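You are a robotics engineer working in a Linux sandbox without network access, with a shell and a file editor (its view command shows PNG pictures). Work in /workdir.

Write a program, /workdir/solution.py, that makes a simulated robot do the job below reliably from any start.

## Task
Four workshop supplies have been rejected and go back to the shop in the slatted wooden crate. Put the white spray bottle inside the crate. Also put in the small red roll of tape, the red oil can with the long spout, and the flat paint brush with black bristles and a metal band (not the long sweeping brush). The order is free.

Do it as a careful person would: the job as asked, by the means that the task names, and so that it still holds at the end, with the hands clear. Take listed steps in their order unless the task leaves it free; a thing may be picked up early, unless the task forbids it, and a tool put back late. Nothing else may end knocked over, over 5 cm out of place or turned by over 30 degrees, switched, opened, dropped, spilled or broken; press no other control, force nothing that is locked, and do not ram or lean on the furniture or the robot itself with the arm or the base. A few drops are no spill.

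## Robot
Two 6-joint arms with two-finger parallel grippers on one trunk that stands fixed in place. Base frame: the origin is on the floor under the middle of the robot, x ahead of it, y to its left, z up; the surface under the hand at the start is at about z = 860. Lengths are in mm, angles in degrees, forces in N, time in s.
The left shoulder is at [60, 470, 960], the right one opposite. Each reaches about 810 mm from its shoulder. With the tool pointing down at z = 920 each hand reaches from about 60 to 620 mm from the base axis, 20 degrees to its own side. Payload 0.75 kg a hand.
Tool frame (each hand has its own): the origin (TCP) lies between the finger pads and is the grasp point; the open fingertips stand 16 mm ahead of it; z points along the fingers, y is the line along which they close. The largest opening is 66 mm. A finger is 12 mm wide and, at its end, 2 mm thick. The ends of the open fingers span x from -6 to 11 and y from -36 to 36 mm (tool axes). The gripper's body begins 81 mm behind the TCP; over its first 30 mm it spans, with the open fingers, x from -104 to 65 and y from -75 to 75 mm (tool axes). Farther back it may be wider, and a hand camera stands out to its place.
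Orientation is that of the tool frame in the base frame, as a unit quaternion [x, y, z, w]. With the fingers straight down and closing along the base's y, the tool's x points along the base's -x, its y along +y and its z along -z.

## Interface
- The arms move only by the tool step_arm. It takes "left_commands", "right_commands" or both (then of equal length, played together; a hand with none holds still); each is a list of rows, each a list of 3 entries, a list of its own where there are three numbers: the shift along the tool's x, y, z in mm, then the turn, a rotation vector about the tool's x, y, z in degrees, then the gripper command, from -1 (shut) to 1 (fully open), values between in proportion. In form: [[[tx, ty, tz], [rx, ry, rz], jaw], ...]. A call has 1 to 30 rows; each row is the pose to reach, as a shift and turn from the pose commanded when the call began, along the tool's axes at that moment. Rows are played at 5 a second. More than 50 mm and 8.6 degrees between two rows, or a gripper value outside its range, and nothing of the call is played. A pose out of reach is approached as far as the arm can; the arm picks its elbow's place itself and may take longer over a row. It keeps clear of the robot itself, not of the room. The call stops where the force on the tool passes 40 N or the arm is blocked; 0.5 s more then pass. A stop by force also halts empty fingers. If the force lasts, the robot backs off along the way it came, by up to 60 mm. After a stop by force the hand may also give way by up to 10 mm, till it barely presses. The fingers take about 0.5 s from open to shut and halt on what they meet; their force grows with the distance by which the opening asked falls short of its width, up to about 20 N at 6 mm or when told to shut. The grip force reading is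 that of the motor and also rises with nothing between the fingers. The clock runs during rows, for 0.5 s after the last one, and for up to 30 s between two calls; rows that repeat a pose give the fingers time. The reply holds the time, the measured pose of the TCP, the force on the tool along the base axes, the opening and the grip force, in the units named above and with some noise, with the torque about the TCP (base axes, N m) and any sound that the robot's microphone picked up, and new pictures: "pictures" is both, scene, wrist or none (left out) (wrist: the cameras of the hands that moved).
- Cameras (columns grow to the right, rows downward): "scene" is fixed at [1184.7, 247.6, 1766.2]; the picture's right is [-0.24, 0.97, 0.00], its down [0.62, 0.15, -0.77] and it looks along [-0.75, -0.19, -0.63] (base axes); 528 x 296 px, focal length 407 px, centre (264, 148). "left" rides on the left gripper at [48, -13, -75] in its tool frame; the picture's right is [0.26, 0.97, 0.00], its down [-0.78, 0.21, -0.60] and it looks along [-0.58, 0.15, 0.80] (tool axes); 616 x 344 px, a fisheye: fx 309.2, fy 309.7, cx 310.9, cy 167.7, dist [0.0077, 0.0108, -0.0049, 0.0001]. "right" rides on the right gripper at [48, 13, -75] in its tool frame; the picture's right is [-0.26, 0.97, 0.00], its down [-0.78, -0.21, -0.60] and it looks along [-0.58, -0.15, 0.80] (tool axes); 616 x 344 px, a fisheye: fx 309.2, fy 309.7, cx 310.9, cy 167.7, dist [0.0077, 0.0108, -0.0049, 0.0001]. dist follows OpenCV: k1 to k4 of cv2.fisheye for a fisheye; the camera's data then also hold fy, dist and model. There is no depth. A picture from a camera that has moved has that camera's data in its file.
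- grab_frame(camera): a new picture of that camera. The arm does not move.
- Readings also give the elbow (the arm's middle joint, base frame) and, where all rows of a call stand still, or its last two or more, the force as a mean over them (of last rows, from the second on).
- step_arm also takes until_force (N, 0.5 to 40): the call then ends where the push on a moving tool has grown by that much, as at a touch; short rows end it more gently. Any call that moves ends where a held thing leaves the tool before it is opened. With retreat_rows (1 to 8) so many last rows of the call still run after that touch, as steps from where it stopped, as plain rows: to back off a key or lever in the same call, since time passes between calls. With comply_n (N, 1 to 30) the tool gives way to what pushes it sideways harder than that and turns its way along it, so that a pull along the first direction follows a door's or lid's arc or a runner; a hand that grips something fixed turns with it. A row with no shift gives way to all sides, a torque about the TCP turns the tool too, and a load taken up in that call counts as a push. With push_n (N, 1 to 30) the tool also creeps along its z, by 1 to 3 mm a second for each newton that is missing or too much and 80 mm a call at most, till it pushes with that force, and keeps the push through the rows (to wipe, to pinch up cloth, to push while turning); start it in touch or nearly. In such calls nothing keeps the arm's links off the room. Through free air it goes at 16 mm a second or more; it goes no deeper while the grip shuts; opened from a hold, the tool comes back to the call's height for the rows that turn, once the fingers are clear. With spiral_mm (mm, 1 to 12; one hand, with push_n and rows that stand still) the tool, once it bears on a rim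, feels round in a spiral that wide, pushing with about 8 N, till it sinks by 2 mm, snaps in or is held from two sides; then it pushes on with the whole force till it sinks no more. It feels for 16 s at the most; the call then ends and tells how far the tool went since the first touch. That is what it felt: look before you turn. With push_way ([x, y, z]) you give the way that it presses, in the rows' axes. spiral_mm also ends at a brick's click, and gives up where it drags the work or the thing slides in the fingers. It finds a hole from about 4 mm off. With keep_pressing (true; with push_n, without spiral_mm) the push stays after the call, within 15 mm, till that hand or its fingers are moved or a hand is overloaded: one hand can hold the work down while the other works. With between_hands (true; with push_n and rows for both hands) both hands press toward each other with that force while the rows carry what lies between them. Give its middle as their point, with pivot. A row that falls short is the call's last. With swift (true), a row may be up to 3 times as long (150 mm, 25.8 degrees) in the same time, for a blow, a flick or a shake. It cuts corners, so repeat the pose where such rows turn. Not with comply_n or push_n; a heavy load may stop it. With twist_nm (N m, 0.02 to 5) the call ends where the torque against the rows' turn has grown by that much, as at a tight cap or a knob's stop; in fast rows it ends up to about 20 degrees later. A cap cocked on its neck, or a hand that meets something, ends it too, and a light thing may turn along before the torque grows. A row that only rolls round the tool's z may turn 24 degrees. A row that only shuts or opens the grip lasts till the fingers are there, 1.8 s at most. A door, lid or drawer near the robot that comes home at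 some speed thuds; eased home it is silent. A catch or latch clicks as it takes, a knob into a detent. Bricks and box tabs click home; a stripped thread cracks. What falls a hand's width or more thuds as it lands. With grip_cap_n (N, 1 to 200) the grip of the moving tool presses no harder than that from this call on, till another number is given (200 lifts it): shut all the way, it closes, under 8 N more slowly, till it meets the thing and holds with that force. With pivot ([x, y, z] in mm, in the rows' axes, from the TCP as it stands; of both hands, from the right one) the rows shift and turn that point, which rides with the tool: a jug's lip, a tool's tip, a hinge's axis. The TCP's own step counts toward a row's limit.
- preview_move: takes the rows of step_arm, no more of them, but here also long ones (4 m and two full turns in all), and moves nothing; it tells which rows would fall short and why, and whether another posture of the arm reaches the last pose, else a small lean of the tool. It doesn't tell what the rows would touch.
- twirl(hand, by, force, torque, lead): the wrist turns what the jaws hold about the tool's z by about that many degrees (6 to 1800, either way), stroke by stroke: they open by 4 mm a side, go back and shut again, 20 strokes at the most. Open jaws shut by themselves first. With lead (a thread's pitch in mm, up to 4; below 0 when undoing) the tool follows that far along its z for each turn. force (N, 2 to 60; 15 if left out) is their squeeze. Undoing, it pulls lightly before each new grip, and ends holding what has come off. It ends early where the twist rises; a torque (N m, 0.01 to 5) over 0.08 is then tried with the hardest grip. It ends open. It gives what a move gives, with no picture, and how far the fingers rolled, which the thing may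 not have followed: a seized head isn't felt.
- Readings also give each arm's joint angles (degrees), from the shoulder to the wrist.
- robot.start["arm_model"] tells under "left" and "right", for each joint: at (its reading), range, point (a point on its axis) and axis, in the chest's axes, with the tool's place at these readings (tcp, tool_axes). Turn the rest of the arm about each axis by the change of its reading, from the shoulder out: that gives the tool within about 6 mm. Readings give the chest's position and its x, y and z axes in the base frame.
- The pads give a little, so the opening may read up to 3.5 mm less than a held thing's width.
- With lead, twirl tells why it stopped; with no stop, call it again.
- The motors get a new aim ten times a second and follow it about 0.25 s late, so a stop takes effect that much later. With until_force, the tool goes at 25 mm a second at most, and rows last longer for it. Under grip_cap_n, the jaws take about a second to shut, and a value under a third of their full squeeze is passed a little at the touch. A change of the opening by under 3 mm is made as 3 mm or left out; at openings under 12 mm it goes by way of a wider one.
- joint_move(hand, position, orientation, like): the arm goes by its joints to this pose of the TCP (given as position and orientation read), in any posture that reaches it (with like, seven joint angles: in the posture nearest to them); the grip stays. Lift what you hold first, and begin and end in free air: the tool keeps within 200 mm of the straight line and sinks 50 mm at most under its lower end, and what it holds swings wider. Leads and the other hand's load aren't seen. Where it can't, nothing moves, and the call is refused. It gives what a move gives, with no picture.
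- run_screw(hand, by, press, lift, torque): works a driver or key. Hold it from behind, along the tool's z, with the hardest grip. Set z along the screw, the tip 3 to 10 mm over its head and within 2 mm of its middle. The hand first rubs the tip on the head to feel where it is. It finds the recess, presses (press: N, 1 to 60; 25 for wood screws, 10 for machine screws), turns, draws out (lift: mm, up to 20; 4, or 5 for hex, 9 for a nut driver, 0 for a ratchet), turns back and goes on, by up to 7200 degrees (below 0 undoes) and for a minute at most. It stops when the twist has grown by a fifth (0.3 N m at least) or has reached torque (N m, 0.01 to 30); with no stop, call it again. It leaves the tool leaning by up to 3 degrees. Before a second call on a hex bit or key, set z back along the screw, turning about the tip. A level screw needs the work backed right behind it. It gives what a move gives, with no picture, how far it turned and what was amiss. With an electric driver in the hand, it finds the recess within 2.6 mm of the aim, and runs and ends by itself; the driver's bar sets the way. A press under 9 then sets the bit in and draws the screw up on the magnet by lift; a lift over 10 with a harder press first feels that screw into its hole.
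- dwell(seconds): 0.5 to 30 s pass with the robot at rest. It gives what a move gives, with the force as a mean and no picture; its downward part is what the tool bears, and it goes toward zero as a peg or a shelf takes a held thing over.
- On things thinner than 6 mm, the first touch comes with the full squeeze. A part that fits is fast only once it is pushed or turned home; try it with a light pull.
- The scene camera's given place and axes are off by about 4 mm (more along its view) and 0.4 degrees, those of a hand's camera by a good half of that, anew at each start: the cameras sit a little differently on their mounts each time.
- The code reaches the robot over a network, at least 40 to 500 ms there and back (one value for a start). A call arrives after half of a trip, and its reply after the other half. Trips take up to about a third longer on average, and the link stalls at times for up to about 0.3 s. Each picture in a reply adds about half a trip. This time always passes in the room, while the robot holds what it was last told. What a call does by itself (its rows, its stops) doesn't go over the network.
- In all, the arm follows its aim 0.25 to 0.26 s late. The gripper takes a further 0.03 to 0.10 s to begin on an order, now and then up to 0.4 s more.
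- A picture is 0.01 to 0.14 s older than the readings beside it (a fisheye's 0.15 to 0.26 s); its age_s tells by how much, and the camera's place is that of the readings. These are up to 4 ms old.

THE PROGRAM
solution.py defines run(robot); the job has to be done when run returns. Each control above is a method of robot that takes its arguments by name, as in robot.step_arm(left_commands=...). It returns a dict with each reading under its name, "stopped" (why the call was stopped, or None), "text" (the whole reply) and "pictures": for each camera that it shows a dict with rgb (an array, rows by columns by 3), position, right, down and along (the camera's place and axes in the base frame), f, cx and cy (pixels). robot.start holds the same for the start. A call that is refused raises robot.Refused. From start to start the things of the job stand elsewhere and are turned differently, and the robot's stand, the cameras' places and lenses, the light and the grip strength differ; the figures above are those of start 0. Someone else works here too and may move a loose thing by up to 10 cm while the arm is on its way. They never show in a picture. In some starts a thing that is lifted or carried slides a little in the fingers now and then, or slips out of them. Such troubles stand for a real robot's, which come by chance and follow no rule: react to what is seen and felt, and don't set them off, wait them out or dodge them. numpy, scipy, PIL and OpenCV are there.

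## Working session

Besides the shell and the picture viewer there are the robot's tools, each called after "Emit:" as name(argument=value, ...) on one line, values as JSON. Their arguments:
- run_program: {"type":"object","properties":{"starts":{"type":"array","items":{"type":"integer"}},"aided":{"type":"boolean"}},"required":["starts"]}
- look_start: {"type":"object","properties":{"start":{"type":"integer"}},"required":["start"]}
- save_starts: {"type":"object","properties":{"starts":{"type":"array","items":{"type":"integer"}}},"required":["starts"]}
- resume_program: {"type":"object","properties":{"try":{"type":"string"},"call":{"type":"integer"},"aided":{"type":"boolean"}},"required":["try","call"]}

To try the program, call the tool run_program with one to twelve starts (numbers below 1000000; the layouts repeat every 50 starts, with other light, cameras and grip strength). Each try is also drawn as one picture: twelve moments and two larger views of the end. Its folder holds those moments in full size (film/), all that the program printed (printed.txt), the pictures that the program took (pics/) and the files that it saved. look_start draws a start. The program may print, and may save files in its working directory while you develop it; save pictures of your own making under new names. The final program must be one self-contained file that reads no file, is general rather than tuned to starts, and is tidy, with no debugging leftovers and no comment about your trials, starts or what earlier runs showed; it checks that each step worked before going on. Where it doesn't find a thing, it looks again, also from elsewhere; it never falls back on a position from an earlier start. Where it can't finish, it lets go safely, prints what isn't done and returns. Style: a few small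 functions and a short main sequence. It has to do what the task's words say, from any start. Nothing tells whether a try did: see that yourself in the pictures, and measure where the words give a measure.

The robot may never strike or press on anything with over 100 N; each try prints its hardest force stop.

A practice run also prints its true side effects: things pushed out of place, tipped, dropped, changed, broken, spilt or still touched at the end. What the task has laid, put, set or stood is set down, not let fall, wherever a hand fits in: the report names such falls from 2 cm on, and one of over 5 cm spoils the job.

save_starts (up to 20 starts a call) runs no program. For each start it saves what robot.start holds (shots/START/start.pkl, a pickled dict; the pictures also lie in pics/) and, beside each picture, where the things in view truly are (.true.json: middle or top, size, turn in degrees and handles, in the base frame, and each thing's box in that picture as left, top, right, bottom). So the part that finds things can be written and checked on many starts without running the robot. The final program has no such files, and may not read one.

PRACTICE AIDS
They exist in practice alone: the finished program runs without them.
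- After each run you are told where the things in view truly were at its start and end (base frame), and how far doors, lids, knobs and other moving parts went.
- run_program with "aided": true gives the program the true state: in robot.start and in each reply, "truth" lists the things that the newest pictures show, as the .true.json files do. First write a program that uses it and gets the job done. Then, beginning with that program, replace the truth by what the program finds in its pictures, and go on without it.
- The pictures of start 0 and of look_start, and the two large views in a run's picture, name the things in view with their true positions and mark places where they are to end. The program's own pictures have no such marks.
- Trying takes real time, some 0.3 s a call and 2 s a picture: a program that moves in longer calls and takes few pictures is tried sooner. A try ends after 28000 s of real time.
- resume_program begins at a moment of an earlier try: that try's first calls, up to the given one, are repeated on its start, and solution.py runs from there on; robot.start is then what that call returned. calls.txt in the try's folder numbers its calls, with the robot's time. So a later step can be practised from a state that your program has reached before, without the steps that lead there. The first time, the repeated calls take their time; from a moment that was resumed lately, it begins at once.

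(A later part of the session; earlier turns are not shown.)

```bash
cd /workdir && sed -n 420,820p solution.py
```

```text
        votes, voters = votes + sees * map_coordinates(grey, pixels, order=1), voters + sees
    filled = (voters > 2) & (votes > 0.5 * voters)
    wide = cv2.dilate(cv2.erode(np.uint8(filled.any(2)), np.ones((5, 5))), np.ones((11, 11)))
    filled[wide > 0, 1:] = False
    return grid[filled]


def finer(image):
    return cv2.resize(np.float32(image), None, fx=4, fy=4)


def likeness(views, crate, level):
    """How well the views' patterns agree on a level grid of points, made four times as fine."""
    total = squares = voters = 0
    for view in views:
        pixels = finer(view.pixels(level))
        sees = np.float32(cv2.remap(view.sight(crate), pixels, None, cv2.INTER_NEAREST) > finer(ranges(view, level)))
        pattern = np.log(cv2.remap(view.rgb, pixels, None, cv2.INTER_LINEAR).sum(-1, np.float32) + 36)
        pattern -= blurred(pattern, 2)
        pattern *= sees / np.sqrt(blurred(pattern ** 2, 2.5) + 4e-4)
        total, squares, voters = total + pattern, squares + pattern ** 2, voters + sees
    return blurred(total ** 2 - squares, 2) / (blurred(voters ** 2 - voters, 2) + 3)


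def find_raised(views, crate):
    """Points on top of broad things of any colour: the views agree there, and not on the bench below."""
    levels = np.mgrid[180:740:10, -800:800:10, BENCH - 3:BENCH + 80:4].transpose(3, 1, 2, 0)
    scores = np.array([likeness(views, crate, level) for level in levels])
    tops = np.dstack([finer(levels[0, ..., :2]), levels[scores.argmax(0), 0, 0, 2]])
    found = (scores.max(0) > np.maximum(scores[:5].max(0) + 0.08, 0.25)) & (depth_inside(crate, tops) < -30)
    _, labels, stats, _ = cv2.connectedComponentsWithStats(np.uint8(found))
    return thinned(tops[(stats[labels, cv2.CC_STAT_AREA] > 200) & (cv2.erode(np.uint8(found), np.ones((4, 4))) > 0)], 5)


def find_clutter(views, crate, bodies):
    """Points of whatever else lies on the bench."""
    points = np.r_[find_dark(views, crate), find_raised(views, crate)]
    beside = cloud(body * (1, 1, 0) for body in bodies).query(points * (1, 1, 0))[0]
    return points[(beside > 16) & (depth_inside(crate, points) < -20)]


def draw(view, thing, pose):
    """The pixels that a thing covers at this pose: their rows and columns, colours' numbers and least distances."""
    corners = moved(pose, thing.pieces)
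    outlines = view.pixels(corners)
    low = np.maximum(outlines.min((0, 1)), 0).astype(int)
    size = np.minimum(outlines.max((0, 1)) + 2, view.clear.shape[::-1]).astype(int) - low
    canvas = np.zeros(np.maximum(size[::-1], 0), np.uint8)
    if canvas.size:
        outlines = np.int32((outlines - low) * 8)
        for piece in np.argsort(-ranges(view, corners.mean(1)).round(), kind="stable"):
            cv2.fillConvexPoly(canvas, cv2.convexHull(outlines[piece]), int(piece) + 1, shift=3)
    rows, columns = np.nonzero(canvas)
    pieces = canvas[rows, columns] - 1
    return rows + low[1], columns + low[0], thing.colours[pieces], ranges(view, corners).min(1)[pieces]


class Finder:
    """Finds one thing by drawing its shape into views and comparing the colours where nothing else hides it."""

    def __init__(self, thing, crate, others):
        self.thing, self.crate, self.others, self.sights = thing, crate, others, {}

    def sight(self, view):
        """How far each pixel's ray goes before something other than the thing blocks it."""
        if view not in self.sights:
            depths = self.sights[view] = view.sight(self.crate).copy()
            for other in self.others:
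                rows, columns, _, distances = draw(view, other, other.pose)
                depths[rows, columns] = np.minimum(depths[rows, columns], distances)
        return self.sights[view]

    def agreement(self, view, pose, worths=COLOUR_WEIGHTS):
        """In square mm, the thing's area that agrees with the view less that which doesn't, and its area in sight."""
        rows, columns, colours, distances = draw(view, self.thing, pose)
        scale = np.sum((pose @ self.thing.middle - view.pose[:, 3]) ** 2) / view.focal.prod()
        weights = scale * worths[colours] * (distances < self.sight(view)[rows, columns])
        return max(weights @ view.maps[colours, rows, columns], -0.2 * weights.sum()), weights.sum()

    def through_wall(self, pose):
        depths = depth_inside(self.crate, moved(pose, self.thing.points))
        return depths.min() < -25 and depths.max() > 15

    def fit(self, views, pose):
        return sum(self.agreement(view, pose)[0] for view in views)

    def sightings(self, views, pose):
        """Those of the views that plainly show the thing at this pose. None count unless its telling colour shows."""
        mark_only = np.eye(len(COLOURS))[self.thing.mark]
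        if sum(self.agreement(view, pose, mark_only)[0] for view in views) < 100:
            return []
        agreements = [self.agreement(view, pose) for view in views]
        return [view for view, (fit, area) in zip(views, agreements) if fit > max(0.45 * area, 900)]

    def swung(self, pose, degrees):
        """The pose turned about the upright through the thing's axis, half way along it."""
        x, y, _, _ = pose @ (0, 0, self.thing.solid[:, 2].mean(), 1)
        return shift(x, y) @ turn("z", degrees) @ shift(-x, -y) @ pose

    def refine(self, views, pose, step):
        """The pose nearby, shifted along the bench and swung, that fits the views best."""
        def at(v):
            return shift(v[0], v[1]) @ self.swung(pose, v[2] * (not self.thing.round))

        limits = dict(initial_simplex=(np.eye(4, 3) - 0.25) * step, xatol=step / 15, fatol=np.inf, maxfev=70)
        return at(minimize(lambda v: -self.fit(views, at(v)), np.zeros(3), method="Nelder-Mead", options=limits).x)

    def blobs(self, view, rest):
        """For each blob of the thing's telling colour: where it lies, and the thing's poses there at every turn."""
        x, y, height, _ = rest @ self.thing.middle
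        unclaimed = self.sight(view) == view.sight(self.crate)
        _, _, stats, centres = cv2.connectedComponentsWithStats(np.uint8(unclaimed & (view.maps[self.thing.mark] > 0)))
        for ray in view.rays(centres[1:][stats[1:, cv2.CC_STAT_AREA] > 20]) @ view.pose[:3, :3].T:
            spot = view.pose[:3, 3] + ray * (BENCH + height - view.pose[2, 3]) / min(ray[2], -0.01)
            spot[2] = FLOOR if depth_inside(self.crate, spot) > 0 else BENCH
            yield spot, shift(*spot) @ turn("z", np.arange(0, 360, 20)) @ shift(-x, -y) @ rest

    def find(self, views, rests, allowed, guesses):
        """The pose that fits best with the thing's mark at an allowed place, and the views that show it there."""
        def fit(pose):
            credit = (1 - 0.15 * toppled(pose)) * (1 - 0.7 * self.through_wall(pose))
            return self.fit(views, pose) * credit if allowed(pose @ self.thing.middle) else -np.inf

        poses = list(guesses)
        for rest in rests:
            rough = [max(turned, key=lambda pose: self.fit([view], pose))
                     for view in views for spot, turned in self.blobs(view, rest) if allowed(spot)]
            rough = [self.refine(views, pose, 16) for pose in sorted(rough, key=fit)[-3:]]
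            for best in sorted(rough, key=fit)[-1:]:
                poses += [max(self.swung(best, side + np.arange(-90, 90, 10)), key=fit) for side in (0, 180)]
        poses = [self.refine(self.sightings(views, pose) or views, pose, 6) for pose in poses]
        pose = max(poses, key=fit, default=None)
        possible = poses and allowed(pose @ self.thing.middle) and not self.through_wall(pose)
        return pose, self.sightings(views, pose) if possible else []


# Planning. The crate is modelled as boxes (middle, half size) and the arm as balls (middle, radius).

JOINT_LOW = np.array([-120, -85, 16, -150, 20, -163])
JOINT_HIGH = np.array([120, 75, 158, 150, 121, 163])
WIDEST, STANDOFF, BENT = 66.0, 50.0, 60.0
STIFFNESS = np.array([9, 9, 5, 1.5, 1.5, 0.8]) * 1e-4
INNER_HALVES = np.array([191, 141])
CRATE_BOXES = np.array([[(195.5, 0, 105), (4.5, 150, 105)], [(0, 145.5, 105), (200, 4.5, 105)],
                        [(179, 129, 105), (12, 12, 105)]])
FINGER_BALLS = np.array([(0, 1, 12, 5), (0, 3, -3, 7), (0, 6, -20, 11), (-11, 8, -38, 10), (11, 8, -38, 10),
                         (-19, 9, -56, 11), (19, 9, -56, 11), (0, 9, -68, 17)], float)
HAND_BALLS = np.array([(x, y, -92, 15) for x in (-8, 8) for y in (-62, -37, -12, 12, 37, 62)]
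                      + [(54, 0, -84, 16), (30, 0, -92, 15), (0, 0, -122, 33), (0, 0, -160, 30), (0, 0, -200, 32),
                         (-50, 0, -124, 18), (-84, 0, -116, 30)], float)
FOREARM_BALLS = np.array([(0, 0, z, 30 if 120 < z < 210 else 24) for z in range(0, 300, 18)], float)


class Plan(NamedTuple):
    """A carry: the tool's pose in the thing's frame, and the thing's poses at rest and as it is let go."""

    cost: float
    grip: Grip
    hold: np.ndarray
    spot: np.ndarray
    release: np.ndarray


def crate_distance(crate, points):
    """How far the points are from the crate's walls and posts."""
    folded = np.abs((points - crate[:3, 3]) @ crate[:3, :3])
    beyond = np.abs(folded[..., None, :] - CRATE_BOXES[:, 0]) - CRATE_BOXES[:, 1]
    return (np.linalg.norm(np.maximum(beyond, 0), axis=-1) + np.minimum(beyond.max(-1), 0)).min(-1)


def depth_inside(crate, points):
    """How far the points lie within the crate's walls, seen from above."""
    return (INNER_HALVES - np.abs((points - crate[:3, 3]) @ crate[:3, :2])).min(-1)


def cloud(points):
    return cKDTree(np.concatenate([np.zeros((1, 3)), *points]))


class Space:
    """What one arm has to keep clear of: the crate, and other bodies given as points."""

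    def __init__(self, base, crate, bodies):
        self.base, self.crate, self.tree = base, crate, cloud(bodies)

    def distance(self, points):
        nearest = self.tree.query(points, distance_upper_bound=70)[0]
        return np.minimum(crate_distance(self.crate, points), np.minimum(nearest, 3 * (nearest - 12)))

    def gaps(self, joints, opening):
        """How far each ball of the hand and the forearm is from touching something."""
        finger = FINGER_BALLS + (0, opening / 2, 0, 0)
        hand = np.r_[finger, finger * (1, -1, 1, 1), HAND_BALLS]
        centres = np.concatenate([moved(to_tool(self.base, joints), hand[:, :3]),
                                  moved(to_forearm(self.base, *joints[:, :3].T), FOREARM_BALLS[:, :3])], 1)
        gaps = self.distance(centres) - np.r_[hand[:, 3], FOREARM_BALLS[:, 3]]
        own = np.linalg.norm(centres[:, len(hand):] - centres[:, len(hand) - 1, None], axis=-1) - 35
        return np.c_[gaps, own.min(1), centres[:, 2 * len(finger):, 2].min(1) - BENCH - 30]


def strain(joints):
    """Degrees beyond the comfortable range of each joint."""
    beyond = np.maximum(joints - JOINT_HIGH, 0) + np.maximum(JOINT_LOW - joints, 0)
    beyond[..., 2] += np.maximum(36 - joints[..., 2], 0) ** 2 / 150
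    return beyond


def crowding(gaps):
    return np.exp(-np.clip(gaps, -40, None) / 10)


def hold_of(grip, facing, lean, spin):
    """The tool's pose in the thing's frame, with the pads at the grip's point."""
    x, y, z = grip.point
    pads = shift(x, 0, z) @ turn("y", grip.slant) @ turn("z", spin) @ shift(y=y)
    return pads @ turn("z", facing) @ turn("y", 180 - lean) @ shift(z=-grip.depth)


def rising(thing, spot, count):
    """Poses of a toppled thing as it is raised on its bottom edge until it hangs upright just above a spot."""
    yaw, tilt, roll = Rotation.from_matrix(thing.pose[:3, :3]).as_euler("ZXZ", degrees=True)
    swing, way = (heading(spot) - yaw - roll + 180) % 360 - 180, spot - thing.pose
    for share in np.linspace(0, 1, count):
        pose = shift(*(thing.pose + share ** 2 * way).T[3, :2]) @ turn("z", yaw + share * swing)
        pose = pose @ turn("x", (1 - share) * tilt) @ turn("z", roll)
        yield shift(z=BENCH + 16 * share - moved(pose, thing.points[thing.points[:, 2] < 5])[..., 2].min(-1)) @ pose


def squeeze(gaps):
    """The cost of a list of gaps at the ends of a carry, where a touch is worse than on the way."""
    return sum(crowding(gap) + 0.2 * np.maximum(3 - gap, 0) for gap in gaps)


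class Carry:
    """The choices in carrying a thing by one grip: the hold, and the spot that leaves the kept room free.

    Without a source only the crate's end counts. Given the next hold, the spot is on the bench, to take hold anew.
    """

    def __init__(self, thing, grip, space, kept, source, then):
        self.thing, self.grip, self.space = thing, grip, space
        self.kept, self.source, self.then = cloud(kept), source, then

    def poses(self, choice):
        """The hold, the thing's pose at rest and its pose as it is let go."""
        facing, lean, spin, x, y, yaw, drop, tilt = choice
        facing = np.take(self.grip.facings, facing.astype(int))
        if self.then is None:
            spot = self.space.crate @ shift(150 * x, 100 * y, FLOOR - BENCH) @ turn("z", 130 * yaw - spin - facing)
        else:
            x, y = (160 * x, 160 * y) if toppled(self.source) else (50 * x - 50, 60 * y)
            spot = shift(self.source[0, 3] + x, self.source[1, 3] + y, BENCH) @ turn("z", 180 * yaw)
        fall = np.maximum(drop, -moved(turn("y", tilt), self.thing.points)[..., 2].min(-1))
        return hold_of(self.grip, facing, lean, spin), spot, spot @ shift(z=fall) @ turn("y", tilt)

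    def hand_cost(self, hold, spot, release, way):
        stands = [release @ hold] + [pose @ held for pose, held in ((self.source, hold), (spot, self.then))
                                     if pose is not None and held is not None]
        clear = [shift(z=STANDOFF) @ stands[0]] + [pose @ shift(z=-STANDOFF) for pose in stands[not self.grip.hooked:]]
        hands = [(pose, self.grip.opening) for pose in stands] + [(pose, WIDEST) for pose in clear]
        hands += [(pose @ hold, self.grip.width) for pose in way[2:-1:2]]
        joints = to_joints(self.space.base, np.array([pose for pose, _ in hands]))
        gaps = [self.space.gaps(angles, opening).min(1) for angles, (_, opening) in zip(joints, hands)]
        jumps = np.maximum(np.abs(np.diff(to_joints(self.space.base, way @ hold), axis=0)) - 24, 0)
        aloft = strain(to_joints(self.space.base, shift(z=210) @ np.array(stands))) * 0.02 * self.thing.tall
        strains = np.r_[strain(joints), jumps, aloft].sum((0, 2))
        return squeeze(gaps) + 0.2 * strains + 1e-4 * np.abs(joints[:len(stands), :, 5]).sum(0)

    def thing_cost(self, spot, release, way):
        passed = [release, shift(z=55) @ release, shift(z=110) @ release, *way[2:-1:2]]
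        points = [moved(pose, self.thing.points[i % 3::3]) for i, pose in enumerate(passed)]
        points = np.concatenate([moved(spot, self.thing.points), *points], 1)
        inside = depth_inside(self.space.crate, points).min(1) * (1 if self.then is None else -1)
        spare = 2 * np.maximum(self.kept.query(points, distance_upper_bound=40)[0].min(1) - 12, 0)
        gap = np.minimum(self.space.distance(points).min(1), inside)
        return squeeze([gap]) + crowding(spare) + 0.01 * (release - spot)[:, 2, 3]

    def cost(self, choice):
        hold, spot, release = self.poses(choice)
        way = np.array(list(rising(self.thing, spot, 11)) if toppled(self.source) else [spot])
        liking = self.thing.tall * 3e-4 * np.abs(choice[2]) + toppled(self.source) * 0.1 * np.hypot(*choice[3:5])
        cramp = self.hand_cost(hold, spot, release, way) + self.thing_cost(spot, release, way)
        return cramp + liking + self.grip.penalty

    def best(self):
        grip, thing = self.grip, self.thing
        bounds = [(0, len(grip.facings) - 0.01), grip.leans, (-grip.spin, grip.spin), (-1, 1), (-1, 1), (-1, 1),
                  (0, 0 if thing.tall else 14), (-thing.tilt, thing.tilt)]
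        found = differential_evolution(self.cost, bounds, vectorized=True, updating="deferred", popsize=16, maxiter=60,
                                       recombination=0.95, polish=False, seed=0)
        return Plan(found.fun, grip, *self.poses(found.x))


def options(thing, space, kept=(), source=None, then=None):
    """A plan for each way to grip the thing, the best first."""
    grips = thing.side_grips if toppled(source) else thing.grips
    return sorted((Carry(thing, grip, space, kept, source, then).best() for grip in grips), key=lambda plan: plan.cost)


def settle(path, blocks, gradient, top):
    """The step that balances the springs between the knots of a path against the pull on each knot.

    Given the knot where the arm is straightest, shoulder and elbow are made to turn the same way about it:
    turned against each other in a nearly straight arm, their friction reads as a large force.
    """
    legs = np.diff(np.eye(len(path)), axis=0)
    rest = 0.3 * np.sign(np.arange(len(legs)) + 0.5 - top)[:, None]
    straight = (np.abs(legs) @ path[:, 2:3] < 2 * BENT) * (0, 1, 1, 0, 0, 0) * (top > 0)
    step, tight, stretch = np.zeros_like(path), np.zeros(straight.shape), np.kron(legs, np.eye(6))
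    for _ in range(6 if top else 1):
        springs = stretch.T * (STIFFNESS + tight).ravel() @ stretch + block_diag(*blocks)
        pull = legs.T @ (tight * rest - (STIFFNESS + tight) * (legs @ path)) - gradient
        step[1:-1] = np.linalg.solve(springs[6:-6, 6:-6], pull[1:-1].ravel()).reshape(-1, 6)
        tight = np.maximum(tight, straight * (legs @ (path + step) / rest < 1))
    return step


def relax(path, residuals, rounds, sliding, top=0):
    """Gauss-Newton on the inner knots of a joint path. Unless sliding, the knots keep their places along it."""
    probes = np.r_[np.zeros((1, 6)), 0.1 * np.eye(6)]
    for _ in range(rounds):
        values = residuals((path + probes[:, None]).reshape(-1, 6)).reshape(7, len(path), -1)
        slopes = np.moveaxis(values[1:] - values[0], 0, 1) / 0.1
        ahead = np.gradient(path, axis=0) * STIFFNESS
        ahead *= (not sliding) / np.linalg.norm(ahead + 1e-12, axis=1, keepdims=True)
        blocks = slopes @ np.swapaxes(slopes, 1, 2) + ahead[:, :, None] * ahead[:, None] + 2e-4 * np.eye(6)
        step = settle(path, blocks, (slopes @ values[0][..., None])[..., 0], top)
        path = path + 0.7 * step / np.maximum(1, np.abs(step).max(1, keepdims=True) / 4)
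    return path


def resample(points, count, lengths):
    """Evenly spaced points along a line whose legs have these lengths."""
    along = np.r_[0, np.cumsum(lengths + 1e-6)]
    return np.array([np.interp(np.linspace(0, along[-1], count), along, column) for column in points.T]).T


def travel(base, path):
    """Length of each leg of a joint path in mm, with a degree of the tool's turn counted as 4 mm."""
    poses = to_tool(base, path)
    legs = inv(poses[:-1]) @ poses[1:]
    turns = np.degrees(Rotation.from_matrix(legs[:, :3, :3]).magnitude())
    return np.hypot(np.linalg.norm(legs[:, :3, 3], axis=1), 4 * turns)


def raised(base, pose, height):
    """The posture with the tool so much higher, and just so much nearer that the shoulder turns back."""
    low = to_joints(base, pose)
    nearer = -np.arange(height / 3)
    bearing = np.radians(low[0])
    highs = to_joints(base, shift(nearer * np.cos(bearing), nearer * np.sin(bearing), height) @ pose)
    return highs[np.argmax((highs[:, 1] < low[1] - 0.6) | (highs[:, 2] > BENT))]


def pads_of(hold):
    """An upright frame between the pads, with its y along their closing line, in the held thing's frame."""
    return shift(*(hold @ shift(z=8))[:3, 3]) @ turn("z", heading(hold @ turn("z", 90)) - 90)


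def swaying(thing, tool, hold):
    """Points of a carried thing, half of them as gripped and half as they would hang after turning in the pads."""
    points, gripped = moved(inv(pads_of(hold)), thing.points), tool @ inv(hold) @ pads_of(hold)
    droop = np.degrees(np.arctan2(gripped[:, 2, 0], gripped[:, 2, 2])) if thing.tall else inv(pads_of(hold))[0, 3] / 7
    return np.concatenate([moved(gripped, points[::2]), moved(gripped @ turn("y", droop), points[1::2])], 1)


def arch(space, start, goal, opening, height, thing, hold):
    """A joint path that goes up to this height, over and down, eased away from obstacles, and how cramped it is."""
    def comfort(joints):
        if not thing:
            return 0.3 * strain(joints)
        tipping = (to_tool(space.base, joints) @ inv(hold) @ pads_of(hold))[:, 2, :2]
        return np.c_[0.3 * strain(joints), tipping * ((1.0, 2.0) if thing.tall else (0.5, 0.4))]

    def gaps(joints):
        tool = to_tool(space.base, joints)
        found = [space.gaps(joints, opening), tool[:, 2, 3] - BENCH - 30]
        if thing:
            points = swaying(thing, tool, hold)
            found += [space.distance(points), 2 * (points[..., 2].min(1) - BENCH - 15)]
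        return np.column_stack(found)

    def off_line(joints):
        misses = to_tool(space.base, joints)[:, :3, 3] - np.tile(line, (7, 1))
        return np.c_[misses * (0.02, 0.02, 0.04), comfort(joints)]

    def cramped(joints):
        return np.c_[np.sqrt(crowding(gaps(joints))), comfort(joints)]

    corners = to_tool(space.base, np.array([start, start, goal, goal]))[:, :3, 3]
    corners[1:3, 2] = np.maximum(corners[1:3, 2], height)
    lengths = np.linalg.norm(np.diff(corners, axis=0), axis=1)
    count = int(8 + lengths.sum() / 30 + np.abs(goal - start).max() / 20)
    line = resample(corners, count, lengths)
    heavy = bool(thing and thing.tall)
    path = relax(np.linspace(start, goal, count), off_line, 25, True)
    path = relax(path, off_line, 12 * heavy, True, path[:, 2].argmin())
    for _ in range(4):
        path = resample(path, count, travel(space.base, path))
        path[1:-1] = (path[:-2] + 2 * path[1:-1] + path[2:]) / 4
        path = relax(path, cramped, 8, False, heavy * path[:, 2].argmin())
```

```bash
cd /workdir && sed -n 820,1210p solution.py
```

```text
        path = relax(path, cramped, 8, False, heavy * path[:, 2].argmin())
    dense = resample(path, 4 * count, np.ones(count - 1))
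    return path, crowding(gaps(dense).min(1)).max() + 0.2 * strain(dense).sum(1).max()


def route(space, start, goal, opening, heights, thing=None, hold=None):
    """The roomiest of the arches of these heights, the earlier ones preferred, and how cramped it is."""
    paths, costs = zip(*[arch(space, start, goal, opening, height, thing, hold) for height in heights])
    return paths[np.argmin(costs + 0.03 * np.arange(len(costs)))], min(costs)


# Moving an arm

FRICTION = np.array([0.19, 0.3, 0.17, 0.2, 0.25, 0.25])
LONGEST_ROW = 33.0


def lag(path, load):
    """Degrees by which each joint trails its command along a path, through weight and through friction."""
    slopes = np.sin(np.radians(np.cumsum(path[1:, [1, 2, 4]], axis=1))) * (UPPER_ARM, FOREARM, HAND)
    levers = np.cumsum(slopes[:, ::-1], axis=1)[:, ::-1] / 500
    sag = np.zeros_like(path[1:])
    sag[:, [1, 2, 4]] = (levers - levers[:, 2:] * (0.75, 0.7, 0)) * (1.15, 0.8, 0.4) + load * levers * (0.6, 0.4, 1.2)
    return (FRICTION + 0.65 * np.abs(sag)) * np.tanh(np.diff(path, axis=0) / 0.15) - sag


class Mishap(Exception):
    """A step did not work out."""


class Stopped(Mishap):
    """The robot cut a move short."""


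class Arm:
    """One arm, moved along joint paths. Its joints are the read ones plus the offsets found by calibration."""

    def __init__(self, robot, side):
        self.robot, self.side = robot, side
        self.base = self.stand = shift(*SHOULDERS[side])
        self.offsets, self.trim, self.opening, self.load = np.zeros(6), np.zeros(6), WIDEST, 0.0
        self.read(robot.start)
        self.mount, self.seat = inv(self.reading) @ camera_pose(robot.start["pictures"][side]), np.eye(4)
        self.anchor()

    def read(self, reply):
        self.reading = shift(*reply[self.side + "_position"])
        self.reading[:3, :3] = Rotation.from_quat(reply[self.side + "_orientation"]).as_matrix()
        self.width, self.angles = reply[self.side + "_grip_width"], list(reply[self.side + "_joint angles"])
        return reply

    @property
    def joints(self):
        return to_joints(self.stand, self.reading) + self.offsets

    @property
    def pose(self):
        return to_tool(self.base, self.joints)

    def camera(self, read_joints):
        return to_tool(self.base, read_joints + self.offsets) @ self.mount @ self.seat

    def look(self):
        self.read(self.robot.dwell(seconds=0.7))
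        return View(self.robot.grab_frame(camera=self.side)["pictures"][self.side], self)

    def anchor(self):
        """Makes the present pose the commanded one, which the rows of later calls count from."""
        self.aim, self.trim = self.reading, np.zeros(6)
        self.read(self.robot.joint_move(hand=self.side, position=self.aim[:3, 3].tolist(), like=self.angles,
                                        orientation=Rotation.from_matrix(self.aim[:3, :3]).as_quat().tolist()))

    def play(self, aims):
        """Plays tool poses as rows, with the fingers at their present opening."""
        for first in range(0, len(aims), 20):
            steps = inv(self.aim) @ aims[first:first + 20]
            turns = Rotation.from_matrix(steps[:, :3, :3]).as_rotvec(degrees=True)
            rows = [[step[:3, 3].tolist(), rotation.tolist(), 2 * self.opening / WIDEST - 1]
                    for step, rotation in zip(steps, turns)]
            try:
                reply = self.read(self.robot.step_arm(**{self.side + "_commands": rows}))
            except self.robot.Refused as refusal:
                raise Stopped(refusal) from refusal
            self.aim = self.aim @ steps[-1]
            if reply["stopped"]:
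                self.aim = self.reading
                raise Stopped(reply["stopped"])
            if "out of reach" in reply["text"]:
                with suppress(self.robot.Refused):
                    self.anchor()

    def lead(self, path):
        """Plays a path's knots as rows, leading each joint by what friction and weight hold it back."""
        aims = np.r_[[to_joints(self.stand, self.aim)], path[1:] - self.offsets + lag(path, self.load) + self.trim]
        rows = np.ceil(travel(self.base, aims) / LONGEST_ROW + 1e-6)
        self.play(to_tool(self.stand, resample(aims, int(rows.sum()) + 1, rows)[1:]))
        self.trim = np.clip(0.8 * self.trim + 0.6 * (path[-1] - self.joints), -1, 1)

    def follow(self, path, pace=25, tries=5):
        """Goes along a joint path from its nearest point, pace mm a row, and takes it up again after a stop."""
        path = resample(np.array(path), 8 * len(path), np.ones(len(path) - 1))
        lengths = travel(self.base, path)
        path = resample(path, int(lengths.sum() / pace) + 3, lengths)
        for left in reversed(range(tries)):
            try:
                return self.lead(path[np.abs(path[:-1] - self.joints).sum(1).argmin():])
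            except Stopped:
                if not left or self.width < 4:
                    raise
                if travel(self.base, np.array([self.joints, path[-1]])) < 16:
                    return

    def slide(self, goal):
        """Moves the tool slowly and straight to a pose, giving up at the first stop."""
        self.follow(to_joints(self.base, between(self.pose, goal, 6)), 12, 1)

    def grip(self, opening):
        """Opens or shuts the fingers. Where they catch on what lies below, it tries again a little higher."""
        self.opening, aim = opening, self.aim
        for rise in (0, 2, 4):
            with suppress(Stopped):
                return self.play(np.array([shift(z=rise) @ aim] * 3))
        raise Stopped("the fingers are blocked")


# The job

VIEWPOINTS = np.array([(0, -5, 68, 0, 117, 0), (37, -4, 68, 0, 116, 82), (6, -25, 72, 18, 104, 118),
                       (13, 24, 34, 0, 118, 105), (-52, 22, 24, 30, 116, 60), (-33, 22, 32, -10, 108, 30),
                       (-60, 12, 44, 10, 105, -30), (-52, 22, 24, -30, 116, -60), (-35, 11, 34, 10, 106, -133),
                       (-20, -4, 51, -30, 114, -111), (-21, -29, 86, -21, 105, -37)], float)
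MIRROR = {"left": 1, "right": (-1, 1, 1, -1, 1, -1)}
HOME = VIEWPOINTS[0]
PATIENCE = 9  # attempts for each thing
OVERPASSES = RIM + np.array([45, 115, -25])


def tour(arm, viewpoints):
    """Takes a picture from each of these postures, high above the bench, and comes home."""
    views, arm.opening = [], WIDEST
    for joints in viewpoints:
        arm.follow([arm.joints, joints], 30)
        views.append(arm.look())
    arm.follow([arm.joints, HOME], 30)
    return views


def check_held(arm, thing, grip):
    if not max(4, grip.width - 8) < arm.width < grip.width + 12:
        raise Mishap(f"the {thing.name} is not in the fingers")


class Job:
    """What is known of the bench, and the steps of the job."""

    def __init__(self, robot):
        self.robot, self.things = robot, [paint_brush(), roll_of_tape(), oil_can(), spray_bottle()]
        self.arms = [Arm(robot, side) for side in SHOULDERS]
        self.crate, self.clutter, self.felt, self.views, self.scene_seat = None, None, [], [], np.eye(4)
        self.random, self.surveyed = np.random.default_rng(0), False

    def waiting(self):
        return [thing for thing in self.things if not (thing.packed and thing.seen) and thing.tries < PATIENCE]

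    def others(self, thing):
        return [other for other in self.things if other is not thing and other.pose is not None]

    def space(self, arm, without=None):
        bodies = [other.body() for other in self.others(without)]
        return Space(arm.base, self.crate, [self.clutter, *self.felt, *bodies])

    def finder(self, thing):
        return Finder(thing, self.crate, self.others(thing))

    def inside(self, pose):
        return pose is not None and depth_inside(self.crate, pose[:3, 3]) > 0

    def arms_for(self, thing):
        return self.arms if self.inside(thing.pose) else [self.arms[int(thing.pose[1, 3] < self.crate[1, 3])]]

    def scene(self, skew=np.eye(4)):
        view = View(self.robot.grab_frame(camera="scene")["pictures"]["scene"])
        view.pose = skew @ self.scene_seat @ view.pose
        return view

    def go_home(self, arm):
        if self.crate is not None and np.abs(arm.joints - HOME).max() > 5:
            arm.follow(route(self.space(arm), arm.joints, HOME, arm.opening, OVERPASSES + 45)[0])

    def survey(self):
        """Looks over the bench with both hands, from other places each time, and finds what is on it."""
        again, self.surveyed = self.surveyed, True
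        for thing in self.waiting():
            thing.tries += 2 * (again and not thing.seen)
        for arm in self.arms:
            self.go_home(arm)
        viewpoints = VIEWPOINTS + self.random.uniform(-1, 1, VIEWPOINTS.shape) * (5, 0, 0, 5, 0, 15) * again
        tours = [tour(arm, viewpoints * MIRROR[arm.side]) for arm in self.arms]
        self.views = sum(tours, [])
        self.align(tours)
        scene = self.scene()
        for thing in sorted(self.things, key=lambda thing: -len(thing.solid)):
            self.locate(thing, self.views, scene, 60 if thing.packed and thing.seen else np.inf)
        self.clutter = find_clutter(self.views, self.crate, [thing.body() for thing in self.others(None)])

    def align(self, tours):
        """Calibrates the arms, and moves their frames and the scene camera's so that all see the crate in one place."""
        crates = []
        for arm, views in zip(self.arms, tours):
            score, crate = find_crate(views, calibrate(arm, views))
            if score < 1.3:
                raise Mishap("the crate is not plainly in sight")
            crates.append(crate)
        middle = np.mean(crates, axis=0)
        self.crate = placed(np.r_[middle[:2, 3], heading(middle)])
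        for arm, crate in zip(self.arms, crates):
            arm.base = self.crate @ inv(crate) @ arm.base
        for view in self.views:
            view.place()
        offset = placed(crate_offset(self.scene(), self.crate), 0)
        self.scene_seat = self.crate @ inv(self.crate @ offset) @ self.scene_seat

    def search(self, thing, views, rests, reach):
        """Looks for a thing within reach of its believed place, passing over patches that belong to the others."""
        marks = [other.pose @ other.middle for other in self.others(thing) if other.mark == thing.mark]
        guesses = [] if thing.pose is None else [thing.pose]

        def allowed(spot):
            return (100 < spot[0] < 690 and abs(spot[1]) < 850 and all(apart(spot, mark) > 42 for mark in marks)
                    and all(apart(spot, guess @ thing.middle) < reach for guess in guesses))

        return self.finder(thing).find(views, rests, allowed, guesses)

    def locate(self, thing, views, scene, reach):
        """Takes the thing's place from the views, if two or more show it, and notes the scene camera's error there."""
        finder = self.finder(thing)
        pose, sightings = self.search(thing, views + [scene], thing.rests, reach)
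        thing.seen = len(sightings) > 1 or thing.seen and thing.packed
        if len(sightings) > 1:
            thing.pose, thing.packed = pose, thing.packed and self.inside(pose)
            seeming = finder.refine([scene], pose, 8)
            if finder.sightings([scene], seeming):
                thing.skew = shift(*np.clip((pose - seeming)[:3, 3], -20, 20))

    def watch(self, arm, thing):
        """Checks on the way to a thing that it is still there, and takes a flat thing's exact place."""
        finder, views = self.finder(thing), [arm.look(), self.scene(thing.skew)]
        pose, sightings = self.search(thing, views, thing.rests[:1], 150)
        best, near = finder.fit(views, pose), apart(pose[:3, 3], thing.pose[:3, 3]) < 12
        if sightings and not near and best > max(finder.fit(views, thing.pose) / 0.6, 1500):
            thing.pose = pose
            raise Mishap(f"the {thing.name} has been moved")
        fit, area = finder.agreement(views[0], thing.pose)
        if area > 1500 and fit < 0 and not (near and best > 1500):
            raise Mishap(f"the {thing.name} is gone from its place")
        if (toppled(thing.pose) or not thing.tall) and fit > max(0.3 * area, 800):
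            thing.pose = finder.refine(views[:1], thing.pose, 6)

    def watch_crate(self):
        offset = crate_offset(self.scene(), self.crate)
        if np.hypot(*offset[:2]) > 20:
            for thing in self.things:
                thing.seen = False
            raise Mishap("the crate has been moved")

    def way(self, arm, thing, plan, hold):
        """The path of a carry between its two lifts, and how cramped it is. It stays low unless it crosses the rim."""
        heights = [BENCH] * int(self.inside(plan.spot) == self.inside(thing.pose)) + [*OVERPASSES + hold[2, 3]]
        start, goal = raised(arm.base, thing.pose @ hold, 40), raised(arm.base, plan.release @ hold, 35)
        return route(self.space(arm, thing), start, goal, plan.grip.width, heights, thing, hold)

    def plan(self, arm, thing):
        """Plans a carry into the crate with room left for the tall things, or first one to turn or raise the thing."""
        kept, packed = [], [other.body() for other in self.others(thing) if other.packed]
        for other in self.others(thing):
            if other.tall and not other.packed:
                room = Space(self.arms_for(other)[0].base, self.crate, packed)
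                kept.append(moved(options(other, room, kept)[0].spot, other.solid))
        space = self.space(arm, thing)
        plans = [] if toppled(thing.pose) else options(thing, space, kept, thing.pose)
        if not plans or plans[0].cost > 1.4 and thing.tries < PATIENCE - 3:
            ideal = options(thing, space, kept)[0]
            if not plans or ideal.cost < plans[0].cost - 0.5:
                plans += options(thing, space, (), thing.pose, ideal.hold)
        least = min(plan.cost for plan in plans)
        plans = [plan for plan in plans if plan.cost < least + 0.6]
        if toppled(thing.pose) or len(plans) == 1:
            return min(plans, key=lambda plan: plan.cost)
        return min(plans, key=lambda plan: plan.cost + self.way(arm, thing, plan, plan.hold)[1])

    def take(self, arm, thing, plan):
        """Goes to the thing, looking twice on the way, and grips it. Gives the hold that it has got."""
        goal = to_joints(arm.base, thing.pose @ plan.hold @ shift(z=-STANDOFF))
        path, _ = route(self.space(arm), arm.joints, goal, WIDEST, OVERPASSES + 45)
        halt = np.searchsorted(np.cumsum(travel(arm.base, path)), travel(arm.base, path).sum() - 110)
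        for part in (path[:halt + 1], path[halt:]):
            if len(part) > 1:
                arm.follow(part)
                self.watch(arm, thing)
        arm.opening = plan.grip.opening
        try:
            arm.slide(thing.pose @ plan.hold @ shift(z=-15))
            arm.slide(thing.pose @ plan.hold)
        except Stopped:
            self.felt.append(moved(arm.pose, np.array([(0, side * arm.opening / 2, 22) for side in (1, -1)])))
            raise
        arm.grip(0)
        check_held(arm, thing, plan.grip)
        arm.load, self.felt = float(thing.tall), []
        return inv(thing.pose) @ arm.pose

    def bring(self, arm, thing, plan, hold):
        """Lifts the held thing, carries it over and lowers it onto its spot. If the way is blocked, it puts it back."""
        start, goal = arm.joints, to_joints(arm.base, plan.release @ hold)
        path, _ = self.way(arm, thing, plan, hold)
        top = path[1:-1, 2].argmin() + 1
        try:
            for leg, pace in (([start, path[0]], 12), (path[:top + 1], 25), (path[top:], 25), ([path[-1], goal], 12)):
                arm.follow(leg, pace)
                check_held(arm, thing, plan.grip)
        except Stopped:
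            check_held(arm, thing, plan.grip)
            arm.follow([*path[::-1], start], 15, 12)
            raise
        thing.pose, thing.packed = plan.spot, self.inside(plan.spot)

    def stand_up(self, arm, thing, plan, hold):
        """Raises a toppled thing until it stands on its spot."""
        arm.follow(to_joints(arm.base, np.array(list(rising(thing, plan.spot, 16))) @ hold), 15)
        check_held(arm, thing, plan.grip)
        arm.slide(plan.spot @ hold)
        thing.pose, arm.load = plan.spot, 0.0
        arm.grip(min(plan.grip.opening + 10, WIDEST))

    def withdraw(self, arm, thing, grip):
        """Lets go, backs out and looks where the thing is now, from the postures that show its place best."""
        arm.load = 0.0
        arm.grip(max(arm.opening, grip.opening))
        backed = to_joints(arm.base, arm.pose @ shift(z=-STANDOFF - 10))
        arm.follow([arm.joints, backed if grip.hooked else raised(arm.base, arm.pose, 45)], 12)
        views, fingers = [], slice(2 * len(FINGER_BALLS))
        if arm.opening == WIDEST or self.space(arm, thing).gaps(arm.joints[None], WIDEST)[0, fingers].min() > 10:
            arm.grip(WIDEST)
            views.append(arm.look())
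        self.go_home(arm)
        known = [view for view in self.views if view.arm is arm]
        best = sorted(known, key=lambda view: self.finder(thing).agreement(view, thing.pose)[1])[-3:]
        views += tour(arm, [view.joints + arm.offsets for view in known if view in best])
        self.locate(thing, views, self.scene(), 150)
        thing.seen &= thing.packed or not toppled(thing.pose)

    def carry(self, thing):
        """One attempt to bring a thing on. Whatever happens, it ends with the hand open and a new look at the thing."""
        thing.tries, thing.seen = thing.tries + 1, False
        arm, plan = min(((arm, self.plan(arm, thing)) for arm in self.arms_for(thing)), key=lambda pair: pair[1].cost)
        if plan.cost > 12:
            raise Mishap(f"there is no room to take the {thing.name} to its place")
        try:
            hold = self.take(arm, thing, plan)
            self.watch_crate()
            (self.stand_up if toppled(thing.pose) else self.bring)(arm, thing, plan, hold)
        finally:
            self.withdraw(arm, thing, plan.grip)

    def state(self, thing):
        if thing.packed:
            return "is in the crate" if thing.seen else "was set down in the crate, but could NOT be seen there"
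        if self.inside(thing.pose):
            return "fell into the crate and is NOT set down"
        return "is NOT known to be in the crate"


def run(robot):
    job = Job(robot)
    while job.waiting():
        try:
            if all(thing.seen for thing in job.waiting()):
                job.carry(job.waiting()[0])
            else:
                job.survey()
        except (Mishap, robot.Refused) as trouble:
            print("Setback:", trouble)
    for arm in job.arms:
        with suppress(Mishap, robot.Refused):
            job.go_home(arm)
    for thing in job.things:
        print(f"The {thing.name} {job.state(thing)}.")
```

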